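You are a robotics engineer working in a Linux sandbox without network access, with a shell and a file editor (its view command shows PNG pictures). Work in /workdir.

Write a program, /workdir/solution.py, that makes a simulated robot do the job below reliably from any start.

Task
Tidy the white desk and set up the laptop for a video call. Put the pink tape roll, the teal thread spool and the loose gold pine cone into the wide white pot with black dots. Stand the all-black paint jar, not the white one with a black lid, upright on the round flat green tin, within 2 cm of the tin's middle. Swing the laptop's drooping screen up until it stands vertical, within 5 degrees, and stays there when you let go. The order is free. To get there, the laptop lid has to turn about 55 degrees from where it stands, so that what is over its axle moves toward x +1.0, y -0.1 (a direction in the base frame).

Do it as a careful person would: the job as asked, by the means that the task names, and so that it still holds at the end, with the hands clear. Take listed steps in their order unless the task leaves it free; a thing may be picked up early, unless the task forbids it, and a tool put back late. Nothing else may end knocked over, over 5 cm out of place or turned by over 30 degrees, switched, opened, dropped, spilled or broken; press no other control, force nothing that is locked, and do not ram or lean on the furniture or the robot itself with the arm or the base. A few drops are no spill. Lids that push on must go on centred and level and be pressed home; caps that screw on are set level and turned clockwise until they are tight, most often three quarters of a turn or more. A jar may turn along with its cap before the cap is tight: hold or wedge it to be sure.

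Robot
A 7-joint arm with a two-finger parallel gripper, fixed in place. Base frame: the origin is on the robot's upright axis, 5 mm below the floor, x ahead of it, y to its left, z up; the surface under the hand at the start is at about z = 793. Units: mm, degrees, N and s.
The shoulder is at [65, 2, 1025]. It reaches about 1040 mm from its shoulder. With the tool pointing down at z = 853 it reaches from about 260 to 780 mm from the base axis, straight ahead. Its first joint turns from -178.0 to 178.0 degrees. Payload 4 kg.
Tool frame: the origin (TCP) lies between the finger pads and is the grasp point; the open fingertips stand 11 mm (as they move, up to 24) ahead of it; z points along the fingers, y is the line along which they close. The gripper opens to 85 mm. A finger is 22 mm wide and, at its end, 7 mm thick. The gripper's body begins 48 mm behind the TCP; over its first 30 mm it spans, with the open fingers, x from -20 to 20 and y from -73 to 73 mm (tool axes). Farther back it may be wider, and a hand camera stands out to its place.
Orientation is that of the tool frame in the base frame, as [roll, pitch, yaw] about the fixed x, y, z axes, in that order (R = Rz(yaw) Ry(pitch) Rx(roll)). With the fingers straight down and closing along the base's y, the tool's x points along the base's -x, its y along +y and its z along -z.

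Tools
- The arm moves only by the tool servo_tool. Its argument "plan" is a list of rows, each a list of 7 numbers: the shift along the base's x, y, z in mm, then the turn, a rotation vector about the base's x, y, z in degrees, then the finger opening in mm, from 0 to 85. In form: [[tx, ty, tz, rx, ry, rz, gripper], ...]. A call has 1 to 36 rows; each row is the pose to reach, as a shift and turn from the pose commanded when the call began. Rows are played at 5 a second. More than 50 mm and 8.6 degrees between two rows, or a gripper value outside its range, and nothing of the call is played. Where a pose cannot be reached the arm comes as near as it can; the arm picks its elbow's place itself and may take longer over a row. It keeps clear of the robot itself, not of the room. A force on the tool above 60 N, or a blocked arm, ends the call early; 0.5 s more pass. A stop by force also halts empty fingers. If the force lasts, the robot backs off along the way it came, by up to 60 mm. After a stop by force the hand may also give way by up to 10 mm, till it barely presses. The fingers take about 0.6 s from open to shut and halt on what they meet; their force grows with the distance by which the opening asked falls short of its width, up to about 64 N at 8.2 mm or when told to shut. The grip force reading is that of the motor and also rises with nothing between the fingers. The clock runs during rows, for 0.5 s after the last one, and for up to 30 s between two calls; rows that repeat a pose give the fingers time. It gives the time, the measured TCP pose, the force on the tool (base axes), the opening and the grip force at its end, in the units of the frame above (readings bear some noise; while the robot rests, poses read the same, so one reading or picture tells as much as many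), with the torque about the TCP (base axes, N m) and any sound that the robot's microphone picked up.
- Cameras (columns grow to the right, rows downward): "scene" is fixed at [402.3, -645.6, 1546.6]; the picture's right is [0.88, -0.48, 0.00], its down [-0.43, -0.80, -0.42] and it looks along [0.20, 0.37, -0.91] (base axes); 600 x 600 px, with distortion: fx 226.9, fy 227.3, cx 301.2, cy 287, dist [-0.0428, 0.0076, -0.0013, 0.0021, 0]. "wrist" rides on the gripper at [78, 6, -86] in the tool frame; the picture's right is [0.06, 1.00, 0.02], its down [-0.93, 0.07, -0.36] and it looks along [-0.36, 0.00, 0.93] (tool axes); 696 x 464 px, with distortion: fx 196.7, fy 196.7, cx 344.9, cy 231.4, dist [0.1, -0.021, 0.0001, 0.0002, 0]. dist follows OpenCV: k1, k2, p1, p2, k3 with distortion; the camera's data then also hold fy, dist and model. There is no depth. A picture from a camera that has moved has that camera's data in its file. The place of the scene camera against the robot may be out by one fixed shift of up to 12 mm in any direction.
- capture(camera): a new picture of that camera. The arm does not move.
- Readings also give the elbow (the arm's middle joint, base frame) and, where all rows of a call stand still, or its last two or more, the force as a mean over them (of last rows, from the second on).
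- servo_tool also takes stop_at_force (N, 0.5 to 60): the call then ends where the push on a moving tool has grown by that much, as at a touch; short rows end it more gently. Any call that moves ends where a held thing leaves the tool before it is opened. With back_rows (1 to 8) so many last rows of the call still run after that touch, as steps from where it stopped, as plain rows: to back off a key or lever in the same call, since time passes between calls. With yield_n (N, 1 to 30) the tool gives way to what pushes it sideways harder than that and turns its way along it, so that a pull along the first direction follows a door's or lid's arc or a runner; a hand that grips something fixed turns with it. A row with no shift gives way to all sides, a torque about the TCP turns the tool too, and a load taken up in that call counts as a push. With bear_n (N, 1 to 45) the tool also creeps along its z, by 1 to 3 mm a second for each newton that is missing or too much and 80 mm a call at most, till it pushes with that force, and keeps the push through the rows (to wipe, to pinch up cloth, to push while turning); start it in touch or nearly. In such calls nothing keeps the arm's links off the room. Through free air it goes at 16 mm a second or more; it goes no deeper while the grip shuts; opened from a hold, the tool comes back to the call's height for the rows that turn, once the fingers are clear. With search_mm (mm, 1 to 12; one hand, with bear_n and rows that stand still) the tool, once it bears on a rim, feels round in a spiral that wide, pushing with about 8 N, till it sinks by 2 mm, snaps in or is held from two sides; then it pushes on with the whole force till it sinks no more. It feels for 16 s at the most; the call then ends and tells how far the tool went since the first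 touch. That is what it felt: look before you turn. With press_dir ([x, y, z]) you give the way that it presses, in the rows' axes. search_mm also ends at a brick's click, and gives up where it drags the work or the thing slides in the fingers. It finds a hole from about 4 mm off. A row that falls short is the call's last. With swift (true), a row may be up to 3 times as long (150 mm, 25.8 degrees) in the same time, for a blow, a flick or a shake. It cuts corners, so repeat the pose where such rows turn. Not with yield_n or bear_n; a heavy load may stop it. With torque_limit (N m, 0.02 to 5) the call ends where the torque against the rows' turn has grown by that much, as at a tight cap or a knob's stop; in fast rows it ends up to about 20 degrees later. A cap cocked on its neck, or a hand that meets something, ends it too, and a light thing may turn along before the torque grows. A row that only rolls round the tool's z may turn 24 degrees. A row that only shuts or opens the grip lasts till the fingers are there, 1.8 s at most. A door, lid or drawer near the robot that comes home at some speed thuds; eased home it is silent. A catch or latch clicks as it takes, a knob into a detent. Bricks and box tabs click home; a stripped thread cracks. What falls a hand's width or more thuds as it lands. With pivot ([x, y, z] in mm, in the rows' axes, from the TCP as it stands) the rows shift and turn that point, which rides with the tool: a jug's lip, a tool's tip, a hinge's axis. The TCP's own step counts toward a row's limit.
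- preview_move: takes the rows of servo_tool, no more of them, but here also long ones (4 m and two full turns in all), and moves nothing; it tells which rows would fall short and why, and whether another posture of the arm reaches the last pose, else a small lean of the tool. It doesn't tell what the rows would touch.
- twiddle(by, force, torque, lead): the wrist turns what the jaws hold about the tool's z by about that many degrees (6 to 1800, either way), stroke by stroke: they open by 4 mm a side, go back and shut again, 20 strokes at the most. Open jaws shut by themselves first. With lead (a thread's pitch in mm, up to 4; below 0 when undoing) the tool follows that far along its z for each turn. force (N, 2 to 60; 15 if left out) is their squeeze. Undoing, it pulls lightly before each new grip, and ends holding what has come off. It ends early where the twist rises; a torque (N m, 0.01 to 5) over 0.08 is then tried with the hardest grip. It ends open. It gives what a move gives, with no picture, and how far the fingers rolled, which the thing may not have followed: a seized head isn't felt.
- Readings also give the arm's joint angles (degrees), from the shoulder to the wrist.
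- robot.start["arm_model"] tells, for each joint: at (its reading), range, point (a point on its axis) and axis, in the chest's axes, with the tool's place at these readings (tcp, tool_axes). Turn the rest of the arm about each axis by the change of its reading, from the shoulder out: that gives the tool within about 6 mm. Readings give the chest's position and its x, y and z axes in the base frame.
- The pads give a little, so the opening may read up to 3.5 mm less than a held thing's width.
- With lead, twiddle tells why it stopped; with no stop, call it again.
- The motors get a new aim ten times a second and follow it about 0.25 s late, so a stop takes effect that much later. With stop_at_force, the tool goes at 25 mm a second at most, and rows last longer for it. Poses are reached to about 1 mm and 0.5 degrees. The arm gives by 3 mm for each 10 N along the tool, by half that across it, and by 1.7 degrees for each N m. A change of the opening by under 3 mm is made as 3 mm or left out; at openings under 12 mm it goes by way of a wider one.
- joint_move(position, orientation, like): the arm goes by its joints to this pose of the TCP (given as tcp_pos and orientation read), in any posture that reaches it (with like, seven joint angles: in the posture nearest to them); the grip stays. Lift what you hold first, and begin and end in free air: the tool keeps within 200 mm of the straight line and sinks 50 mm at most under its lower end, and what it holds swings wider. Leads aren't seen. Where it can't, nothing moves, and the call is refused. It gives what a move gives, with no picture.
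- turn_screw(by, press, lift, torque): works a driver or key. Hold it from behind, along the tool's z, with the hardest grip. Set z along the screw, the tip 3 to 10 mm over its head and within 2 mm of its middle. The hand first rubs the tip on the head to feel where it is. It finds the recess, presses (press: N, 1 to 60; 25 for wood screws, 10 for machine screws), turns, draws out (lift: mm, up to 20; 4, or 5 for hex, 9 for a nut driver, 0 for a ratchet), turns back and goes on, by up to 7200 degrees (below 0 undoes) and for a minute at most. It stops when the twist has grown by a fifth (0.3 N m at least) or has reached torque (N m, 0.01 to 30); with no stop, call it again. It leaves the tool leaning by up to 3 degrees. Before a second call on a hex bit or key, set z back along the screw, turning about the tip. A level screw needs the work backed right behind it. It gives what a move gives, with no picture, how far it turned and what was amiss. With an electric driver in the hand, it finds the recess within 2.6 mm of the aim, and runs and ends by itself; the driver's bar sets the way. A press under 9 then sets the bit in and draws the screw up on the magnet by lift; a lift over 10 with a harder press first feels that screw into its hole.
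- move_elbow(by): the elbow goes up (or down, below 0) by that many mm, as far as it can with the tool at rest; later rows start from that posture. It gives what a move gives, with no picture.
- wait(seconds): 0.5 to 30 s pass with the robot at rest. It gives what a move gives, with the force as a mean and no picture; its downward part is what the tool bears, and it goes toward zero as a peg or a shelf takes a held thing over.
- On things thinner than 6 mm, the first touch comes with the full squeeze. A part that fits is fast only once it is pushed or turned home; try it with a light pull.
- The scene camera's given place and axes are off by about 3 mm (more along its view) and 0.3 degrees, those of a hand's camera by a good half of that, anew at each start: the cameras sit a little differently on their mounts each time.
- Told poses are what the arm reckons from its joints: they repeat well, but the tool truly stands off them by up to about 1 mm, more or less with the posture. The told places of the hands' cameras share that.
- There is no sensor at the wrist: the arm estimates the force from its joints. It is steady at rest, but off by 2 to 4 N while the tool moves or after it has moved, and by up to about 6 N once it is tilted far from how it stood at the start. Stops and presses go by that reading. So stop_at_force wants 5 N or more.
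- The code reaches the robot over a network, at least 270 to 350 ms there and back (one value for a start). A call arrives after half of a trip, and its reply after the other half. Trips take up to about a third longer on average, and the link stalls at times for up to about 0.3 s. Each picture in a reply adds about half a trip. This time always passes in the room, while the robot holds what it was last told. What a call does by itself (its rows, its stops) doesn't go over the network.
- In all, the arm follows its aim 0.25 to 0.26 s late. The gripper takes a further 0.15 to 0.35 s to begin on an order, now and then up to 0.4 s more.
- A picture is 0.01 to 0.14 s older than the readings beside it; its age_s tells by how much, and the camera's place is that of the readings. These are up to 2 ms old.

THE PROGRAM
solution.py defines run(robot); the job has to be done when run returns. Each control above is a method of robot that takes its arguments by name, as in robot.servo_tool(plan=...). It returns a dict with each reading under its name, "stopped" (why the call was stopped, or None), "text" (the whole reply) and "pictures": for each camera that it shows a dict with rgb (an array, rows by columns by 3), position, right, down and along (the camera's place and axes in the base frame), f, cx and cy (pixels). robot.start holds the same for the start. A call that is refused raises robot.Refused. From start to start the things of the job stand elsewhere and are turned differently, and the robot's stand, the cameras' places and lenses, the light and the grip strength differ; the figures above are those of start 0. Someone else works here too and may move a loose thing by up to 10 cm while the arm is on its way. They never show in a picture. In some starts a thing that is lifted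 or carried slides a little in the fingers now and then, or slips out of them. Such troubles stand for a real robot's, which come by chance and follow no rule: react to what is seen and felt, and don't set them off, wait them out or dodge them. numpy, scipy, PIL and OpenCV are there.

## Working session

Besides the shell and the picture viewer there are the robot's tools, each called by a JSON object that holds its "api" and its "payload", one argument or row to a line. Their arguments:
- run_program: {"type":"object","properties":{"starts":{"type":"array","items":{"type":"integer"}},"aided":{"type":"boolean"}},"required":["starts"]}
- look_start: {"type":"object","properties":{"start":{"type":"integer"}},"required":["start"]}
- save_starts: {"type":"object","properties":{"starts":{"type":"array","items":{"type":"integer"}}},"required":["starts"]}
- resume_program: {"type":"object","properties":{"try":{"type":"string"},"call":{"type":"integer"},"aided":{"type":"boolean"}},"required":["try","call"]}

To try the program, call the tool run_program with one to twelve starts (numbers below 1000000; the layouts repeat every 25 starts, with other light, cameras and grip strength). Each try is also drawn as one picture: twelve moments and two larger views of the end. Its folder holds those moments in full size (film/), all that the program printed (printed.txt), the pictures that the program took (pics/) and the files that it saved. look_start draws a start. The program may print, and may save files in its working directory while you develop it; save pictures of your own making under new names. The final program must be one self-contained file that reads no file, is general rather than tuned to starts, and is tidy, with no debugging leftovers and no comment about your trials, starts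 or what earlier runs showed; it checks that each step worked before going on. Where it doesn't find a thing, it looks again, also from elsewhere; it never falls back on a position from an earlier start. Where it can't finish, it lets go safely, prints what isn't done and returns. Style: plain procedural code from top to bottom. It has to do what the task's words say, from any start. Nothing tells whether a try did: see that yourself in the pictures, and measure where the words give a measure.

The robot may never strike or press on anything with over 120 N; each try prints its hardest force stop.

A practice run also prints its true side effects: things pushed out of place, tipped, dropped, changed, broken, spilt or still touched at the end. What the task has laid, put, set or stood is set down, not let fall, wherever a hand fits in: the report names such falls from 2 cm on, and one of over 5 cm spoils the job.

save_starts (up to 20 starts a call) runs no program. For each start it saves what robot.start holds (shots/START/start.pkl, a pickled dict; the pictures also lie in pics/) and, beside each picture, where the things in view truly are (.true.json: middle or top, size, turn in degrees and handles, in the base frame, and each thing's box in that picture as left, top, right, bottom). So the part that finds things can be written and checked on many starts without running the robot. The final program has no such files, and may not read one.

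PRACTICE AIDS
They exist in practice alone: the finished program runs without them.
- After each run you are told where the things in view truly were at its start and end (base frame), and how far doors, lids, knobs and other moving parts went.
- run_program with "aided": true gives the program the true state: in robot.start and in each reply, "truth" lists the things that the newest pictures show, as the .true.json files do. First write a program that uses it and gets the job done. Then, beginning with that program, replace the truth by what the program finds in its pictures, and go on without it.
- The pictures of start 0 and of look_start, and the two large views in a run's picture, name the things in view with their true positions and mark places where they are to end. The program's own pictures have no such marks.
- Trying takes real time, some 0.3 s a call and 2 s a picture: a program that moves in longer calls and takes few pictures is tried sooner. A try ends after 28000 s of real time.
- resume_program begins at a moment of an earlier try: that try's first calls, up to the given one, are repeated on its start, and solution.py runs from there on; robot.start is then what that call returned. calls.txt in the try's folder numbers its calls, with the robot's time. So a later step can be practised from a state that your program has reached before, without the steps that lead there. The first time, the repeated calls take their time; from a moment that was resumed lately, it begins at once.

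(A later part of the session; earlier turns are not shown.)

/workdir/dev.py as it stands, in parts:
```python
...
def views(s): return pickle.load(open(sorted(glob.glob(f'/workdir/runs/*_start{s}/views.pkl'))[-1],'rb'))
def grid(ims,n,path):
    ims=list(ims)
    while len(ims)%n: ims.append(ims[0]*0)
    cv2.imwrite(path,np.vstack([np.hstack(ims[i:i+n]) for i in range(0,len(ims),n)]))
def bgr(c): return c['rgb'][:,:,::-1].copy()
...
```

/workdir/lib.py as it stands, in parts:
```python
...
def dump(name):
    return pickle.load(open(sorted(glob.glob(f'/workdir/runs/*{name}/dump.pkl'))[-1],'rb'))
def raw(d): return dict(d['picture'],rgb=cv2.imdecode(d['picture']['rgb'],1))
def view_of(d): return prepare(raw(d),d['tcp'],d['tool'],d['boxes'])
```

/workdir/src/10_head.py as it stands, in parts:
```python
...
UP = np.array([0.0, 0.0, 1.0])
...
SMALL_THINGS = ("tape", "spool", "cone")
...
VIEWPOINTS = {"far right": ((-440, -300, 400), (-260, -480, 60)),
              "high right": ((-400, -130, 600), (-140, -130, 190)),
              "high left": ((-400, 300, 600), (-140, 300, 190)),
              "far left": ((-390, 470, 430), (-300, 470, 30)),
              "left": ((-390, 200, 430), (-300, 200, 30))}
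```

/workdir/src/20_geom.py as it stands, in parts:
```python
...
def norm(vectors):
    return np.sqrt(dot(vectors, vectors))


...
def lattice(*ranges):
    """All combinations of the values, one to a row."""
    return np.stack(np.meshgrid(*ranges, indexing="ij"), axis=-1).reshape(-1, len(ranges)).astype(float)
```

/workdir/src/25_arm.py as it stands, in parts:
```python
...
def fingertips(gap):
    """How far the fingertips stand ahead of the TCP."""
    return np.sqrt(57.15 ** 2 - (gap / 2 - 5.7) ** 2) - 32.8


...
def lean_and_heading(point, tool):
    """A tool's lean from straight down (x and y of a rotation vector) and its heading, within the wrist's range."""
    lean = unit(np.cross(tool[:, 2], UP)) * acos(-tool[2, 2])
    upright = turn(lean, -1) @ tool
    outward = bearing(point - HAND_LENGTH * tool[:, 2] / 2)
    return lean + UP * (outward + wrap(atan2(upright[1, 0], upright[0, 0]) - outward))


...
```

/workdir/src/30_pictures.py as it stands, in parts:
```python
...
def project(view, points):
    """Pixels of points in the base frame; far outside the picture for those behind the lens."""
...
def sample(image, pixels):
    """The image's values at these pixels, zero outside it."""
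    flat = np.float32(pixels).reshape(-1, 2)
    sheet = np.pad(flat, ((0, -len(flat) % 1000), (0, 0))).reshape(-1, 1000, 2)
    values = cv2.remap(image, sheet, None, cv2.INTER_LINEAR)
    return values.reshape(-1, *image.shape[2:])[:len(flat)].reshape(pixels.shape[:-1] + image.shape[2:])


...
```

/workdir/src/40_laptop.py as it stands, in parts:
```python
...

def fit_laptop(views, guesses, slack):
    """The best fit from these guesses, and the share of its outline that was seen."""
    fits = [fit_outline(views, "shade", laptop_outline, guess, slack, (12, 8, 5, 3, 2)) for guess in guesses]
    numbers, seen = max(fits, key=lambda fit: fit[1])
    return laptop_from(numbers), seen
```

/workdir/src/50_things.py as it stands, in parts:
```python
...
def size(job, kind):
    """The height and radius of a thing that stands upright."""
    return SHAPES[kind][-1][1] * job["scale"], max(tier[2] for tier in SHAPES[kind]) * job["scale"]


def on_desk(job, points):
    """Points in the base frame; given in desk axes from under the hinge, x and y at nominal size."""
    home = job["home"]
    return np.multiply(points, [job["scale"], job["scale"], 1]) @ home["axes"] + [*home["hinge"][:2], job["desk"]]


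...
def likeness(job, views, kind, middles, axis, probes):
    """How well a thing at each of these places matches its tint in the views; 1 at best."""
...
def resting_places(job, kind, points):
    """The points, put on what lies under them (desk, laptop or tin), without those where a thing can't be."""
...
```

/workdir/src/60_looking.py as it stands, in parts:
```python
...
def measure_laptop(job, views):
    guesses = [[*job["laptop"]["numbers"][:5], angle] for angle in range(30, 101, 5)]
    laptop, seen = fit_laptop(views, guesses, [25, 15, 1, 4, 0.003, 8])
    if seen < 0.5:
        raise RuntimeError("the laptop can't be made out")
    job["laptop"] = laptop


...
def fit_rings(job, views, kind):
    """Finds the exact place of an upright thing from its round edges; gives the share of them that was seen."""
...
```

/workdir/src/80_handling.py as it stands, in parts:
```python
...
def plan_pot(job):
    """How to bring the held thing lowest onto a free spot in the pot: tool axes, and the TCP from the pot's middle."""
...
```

View /workdir/v/a.png

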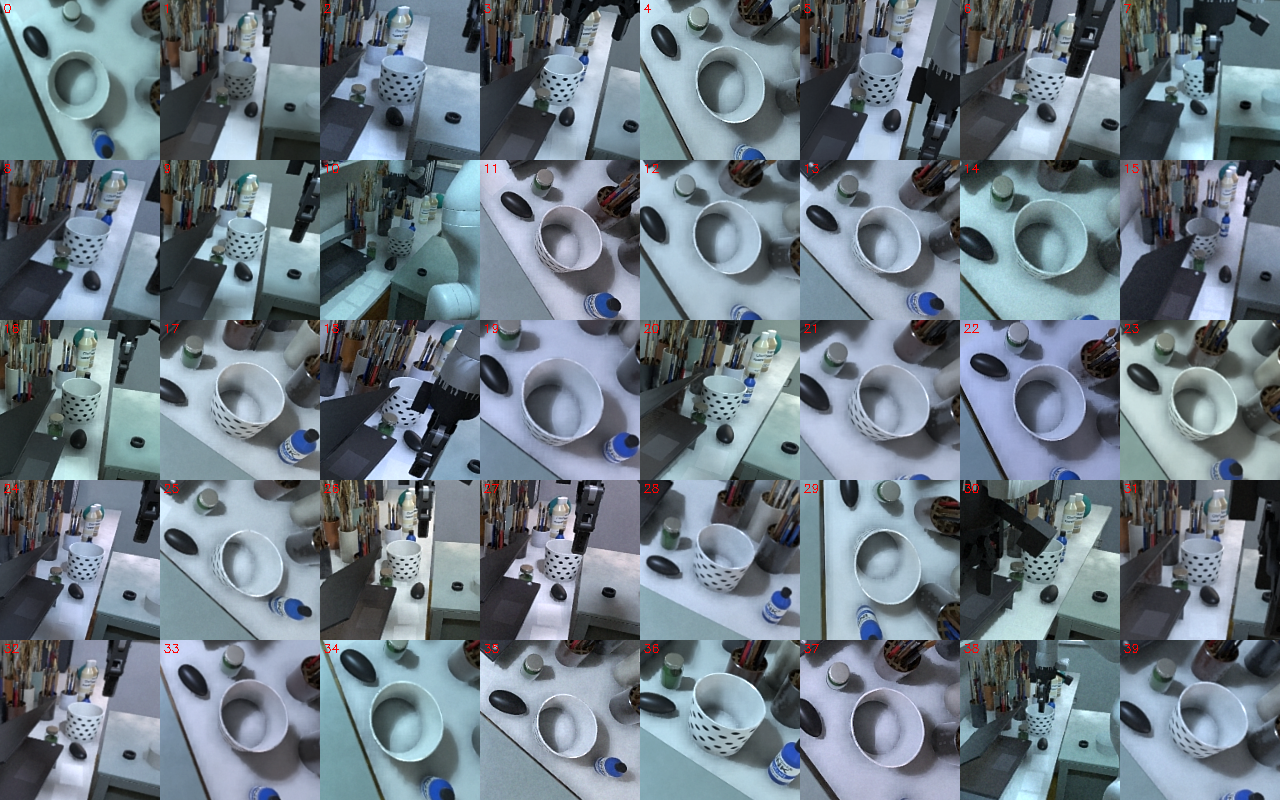

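```bash
cd /workdir && cat > t15.py <<'E'
from lib import *
ims=[]
D=dump('028_start211')
for k in (60,61): ims.append(bgr(raw(D[k])))
D=dump('028_start228')
for k in (-5,-4): ims.append(bgr(raw(D[k])))
ims=[np.uint8(np.clip(im*(220/np.percentile(im,97)),0,255)) for im in ims]
grid(ims,2,'v/a.png')
print([ (s,list(dev.views(s).keys())) for s in (201,204)])
E
python t15.py; ls runs/*/views.pkl runs/*/dump.pkl
```

```text
[(201, ['start', 'scene', 'first', 'lapR', 'lapL', 't1', 't2', 'mid', 'right', 'pot', 'truth']), (204, ['start', 'scene', 'first', 'lapR', 'right', 'pot', 't1', 't2', 'lapL', 'truth', 'lid43R', 'lid43L'])]
runs/005_start100/views.pkl
runs/005_start103/views.pkl
runs/019_start0/views.pkl
runs/024_start201/views.pkl
runs/024_start203/views.pkl
runs/024_start205/views.pkl
runs/024_start210/views.pkl
runs/025_start204/views.pkl
runs/025_start208/views.pkl
runs/025_start211/views.pkl
runs/025_start215/views.pkl
runs/025_start220/views.pkl
runs/025_start228/views.pkl
runs/026_start204/dump.pkl
runs/026_start228/dump.pkl
runs/027_start211/dump.pkl
runs/027_start228/dump.pkl
runs/028_start211/dump.pkl
runs/028_start228/dump.pkl
```

View /workdir/v/a.png

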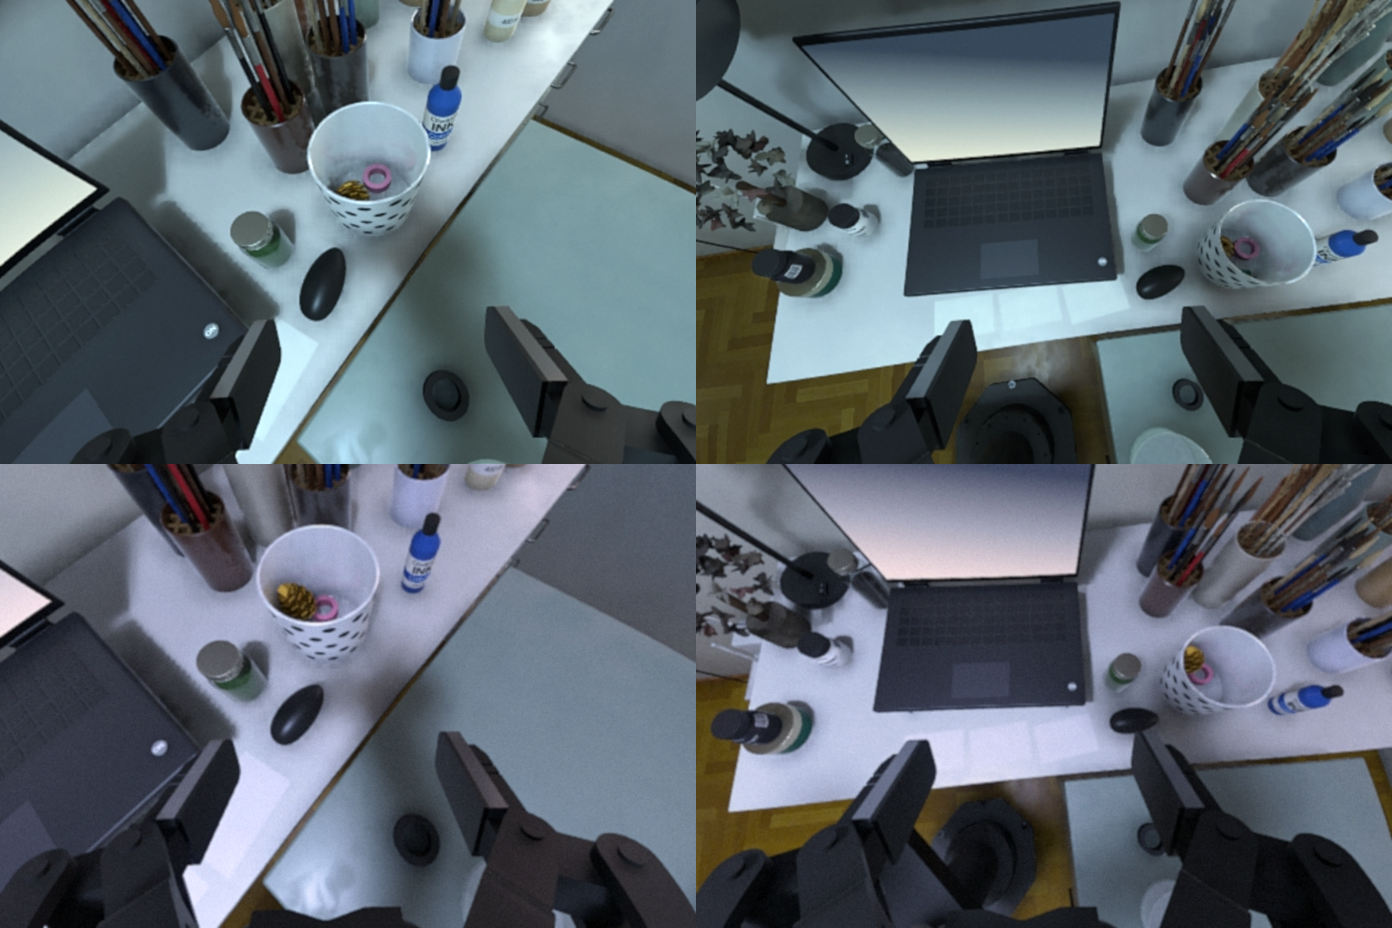

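```bash
cd /workdir && cat > t16.py <<'E'
from lib import *
import lib
def pot2(job,views,points,probes):
    h=size(job,'pot')[0]; places=resting_places(job,'pot',points)
    hints = sum(sample(cv2.blur(view["tints"]['pot'], (31, 31)) * view["free"], project(view, places + UP * h / 2)) > 0.01 for view in views)
    m=places+UP*h/2; n1=(hints>=2).sum()
    sc=likeness(job,views,'pot',m,UP,probes); hh=hints[np.argmax(sc)]
    far=norm(m-m[np.argmax(sc)])>100; second=sc[far].max()
    for step in (3,1):
        m=m[np.argmax(sc)]+step*lattice(range(-2,3),range(-2,3),[0]); sc=likeness(job,views,'pot',m,UP,35)
    return m[np.argmax(sc)],sc.max(),hh,n1,second
for n in ('026_start204','028_start211','028_start228'):
    D=dump(n)
    ks=[k for k,d in enumerate(D) if ('survey' in d['who'] or 'find_laptop' in d['who']) and d['tcp'] is not None and 'home' in d['job'] and norm(d['picture']['position']-on_desk(d['job'],VIEWPOINTS['far right'][0]))<30]
    for k in ks[:5]:
        job=D[k]['job']; vs=[view_of(D[k]),view_of(D[k+1])]; T=np.array([t for t in D[k]['truth'] if t['name']=='polka dot pot'][0]['centre'])
        right=on_desk(job,lattice(range(-470,0,10),range(-700,0,10),[0])); out=[]
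        for pr in (9,15):
            t=time.time(); m,s,hh,n1,sec=pot2(job,vs,right,pr); out+=[(m-T).round(),'%.2f/%.2f h%d'%(s,sec,hh),'%.1fs'%(time.time()-t)]
        job['things']['pot']={'middle':m,'axis':UP}; seen=fit_rings(job,vs,'pot')
        print(n,k,*out,'%.2f'%seen,(job['things']['pot']['middle']-T).round())
E
python t16.py
cat > t17.py <<'E'
from lib import *
D=dump('028_start211'); job=[d for d in D if 'put_in_pot' in d['who'] and 'pick_up' not in d['who']][0]['job']; print(job['scale'],job['camera'])
for s in (0.89,0.95,1.02):
    job['scale']=s; job['filled']=[]
    for kind in SMALL_THINGS:
        h,r=size(job,kind); tips={"tape": 2, "spool": h - 26, "cone": 10}[kind]; job['held']={'kind':kind,'hang':tips+fingertips(2*r)}; job['reply']={'finger_gap':2*r-2}
        tool,off=plan_pot(job); foot=off+job['held']['hang']*tool[:,2]
        print(s,kind,lean_and_heading(job['things']['pot']['middle'],tool),foot[:2],'fall %.0f'%(foot[2]+66*s-6*s))
        job['filled'].append((foot,r))
E
python t17.py; grep -A8 "pot plan" runs/028_start228/log.txt | grep -E "pot plan|feel|rings" | cut -c1-150
```

```text
026_start204 3 [-5. -3. -4.] 0.47/0.11 h2 0.2s [-4.  3. -4.] 0.47/0.05 h2 0.6s 0.83 [ 1. -2. -4.]
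026_start204 18 [-4.  5.  1.] 0.52/0.14 h2 0.2s [-4.  5.  1.] 0.52/0.07 h2 0.5s 0.82 [-1. -0.  1.]
028_start211 3 [ 1.  4. -5.] 0.47/0.11 h0 0.2s [ 1.  4. -5.] 0.47/0.08 h0 0.5s 0.78 [ 4. -1. -4.]
028_start211 20 [ 0. -1.  1.] 0.45/0.13 h0 0.2s [1. 4. 1.] 0.47/0.12 h0 0.5s 0.79 [3. 2. 1.]
028_start211 26 [ 1. -1.  1.] 0.48/0.11 h0 0.2s [ 1. -1.  1.] 0.48/0.06 h0 0.5s 0.78 [3. 1. 1.]
028_start211 33 [-1. -3.  1.] 0.39/0.15 h0 0.2s [ 2. -1.  1.] 0.40/0.10 h1 0.5s 0.81 [3. 1. 1.]
028_start211 40 [ 1. -1.  1.] 0.43/0.09 h0 0.2s [ 1. -1.  1.] 0.43/0.12 h1 0.5s 0.81 [2. 1. 1.]
028_start228 3 [-15.   7.  46.] 0.22/0.17 h0 0.2s [-23.   7.  46.] 0.27/0.12 h0 0.5s 0.65 [-20.   7.  46.]
028_start228 22 [-2.  1.  5.] 0.42/0.13 h0 0.2s [-2.  0.  5.] 0.42/0.07 h0 0.5s 0.73 [ 3. -0.  5.]
028_start228 29 [-3.  2.  5.] 0.35/0.15 h1 0.2s [3. 1. 5.] 0.36/0.10 h2 0.5s 0.76 [3. 2. 4.]
028_start228 36 [-2.  2.  5.] 0.35/0.12 h2 0.2s [12. -1.  5.] 0.36/0.09 h1 0.5s 0.71 [3. 1. 4.]
028_start228 43 [-2.  1.  5.] 0.44/0.09 h0 0.2s [-1.  0.  5.] 0.44/0.09 h0 0.5s 0.80 [ 3. -1.  5.]
0.916104204687254 [ 79.1  -0.5 -85.7]
0.89 tape [-18.9  -6.4 -71.3] [  9.1 -26.8] fall 52
0.89 spool [ -8.9 -17.9 -26.3] [ 37.  -18.3] fall 15
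0.89 cone [ -8.3  -5.5 -56.3] [-10.2  15.3] fall 62
0.95 tape [-18.9  -6.4 -71.3] [ 10.3 -30.4] fall 50
0.95 spool [ -8.9 -17.9 -26.3] [ 38.  -18.8] fall 11
0.95 cone [ -8.3  -5.5 -56.3] [-12.5  18.7] fall 69
1.02 tape [-18.9  -6.4 -71.3] [ 11.5 -34. ] fall 41
1.02 spool [ -4.9 -24.5 -11.3] [47.5 -9.5] fall 7
1.02 cone [ -8.3  -5.5 -56.3] [-14.8  22.1] fall 76
pot plan [-3, -25, -6] [20, -2, 17]
rings pot [28] 0.40 [816, -87, 855] err [-3, 1, 5] tilt 0
   108 s feel<put_in_pot t284 [836, -89, 870] [-1, 0, -2] 47.5 28.0 [5, 59, 32, 52, -35, 51, 17]  
pot plan [-3, -25, -6] [20, -2, 9]
rings pot [35] 0.46 [820, -87, 854] err [1, 1, 4] tilt 0
   137 s feel<put_in_pot t354 [841, -90, 866] [-1, 0, 2] 28.4 27.4 [1, 58, 20, 52, -23, 47, 12]  
pot plan [-2, -20, -7] [-16, 2, 40]
rings pot [42] 0.41 [820, -87, 854] err [1, 1, 4] tilt 0
   169 s feel<put_in_pot t429 [805, -84, 894] [-2, 0, -1] 43.9 26.2 [8, 58, 40, 53, -40, 60, 18]  
```

```bash
cd /workdir && python - <<'E'
import re
def sub(f,a,b):
    s=open(f).read(); assert s.count(a)==1,(f,a,s.count(a)); open(f,'w').write(s.replace(a,b))
sub('src/40_laptop.py','''def fit_laptop(views, guesses, slack):''','''def fit_laptop(views, guesses, slack, reaches=(12, 8, 5, 3, 2)):''')
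sub('src/40_laptop.py','''guess, slack, (12, 8, 5, 3, 2)) for''','''guess, slack, reaches) for''')
sub('src/60_looking.py','''    guesses = [[*job["laptop"]["numbers"][:5], angle] for angle in range(30, 101, 5)]
    laptop, seen = fit_laptop(views, guesses, [25, 15, 1, 4, 0.003, 8])
''','''    """Takes the laptop's place, and then the exact angle of its lid."""
    guesses = [[*job["laptop"]["numbers"][:5], angle] for angle in range(30, 101, 7)]
    laptop, _ = fit_laptop(views, guesses, [25, 15, 1, 4, 0.003, 8])
    guesses = [[*laptop["numbers"][:5], angle] for angle in np.arange(26, 104, 1.5)]
    laptop, seen = fit_laptop(views, guesses, [8, 8, 1, 2, 0.003, 2], (3, 2))
''')
E
cat > t18.py <<'E'
from lib import *
import sys
for n in sys.argv[1:]:
    D=dump(n); t=time.time()
    for k,d in enumerate(D):
        if ('check_lid' in d['who'] or 'survey' in d['who']) and norm(d['picture']['position']-on_desk(d['job'],VIEWPOINTS['high right'][0]))<30:
            job=d['job']; L=[t for t in d['truth'] if t['name']=='laptop lid'][0]
            measure_laptop(job,[view_of(d),view_of(D[k+1])]); l=job['laptop']
            print(L['now'],'%.1f'%(l['angle']-L['now']),(l['hinge']-L['pivot']).round().astype(int),end='; ')
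    print('%.0fs'%(time.time()-t))
E
python t18.py 026_start204 028_start211 028_start228; nproc
```

```text
36.0 0.2 [-6 -2  3]; 43.5 0.2 [-6 -2  3]; 62.9 0.5 [-8 -2  3]; 62.7 0.5 [-8 -2  3]; 92.4 0.4 [-7 -2  2]; 92.4 0.4 [-7 -2  2]; 8s
38.0 -0.0 [ 0  1 -1]; 53.7 -0.4 [-1  3 -1]; 66.7 0.1 [-2  2 -1]; 64.9 -0.7 [-1  4 -1]; 66.4 -0.5 [-2  3 -1]; 91.9 -0.6 [-2  3 -1]; 91.9 0.3 [-2  3  0]; 91.9 -0.5 [-2  3 -2]; 91.9 -1.1 [-1  3 -1]; 91.9 -0.6 [-2  3 -1]; 91.9 -0.7 [-2  3 -1]; 91.9 -0.6 [-2  3 -1]; 91.9 -0.6 [-1  3 -2]; 91.9 -0.5 [-2  3 -2]; 19s
43.2 0.0 [0 0 3]; 51.4 -0.1 [1 0 2]; 59.5 -0.0 [1 1 2]; 67.5 -0.1 [1 1 2]; 75.4 -0.1 [0 1 2]; 83.2 -0.2 [1 1 1]; 90.0 -0.4 [2 2 1]; 90.0 -0.5 [2 1 1]; 90.0 -0.5 [2 1 1]; 90.0 -0.5 [2 2 0]; 90.0 -0.5 [2 1 0]; 90.0 -0.2 [2 1 0]; 16s
2
```

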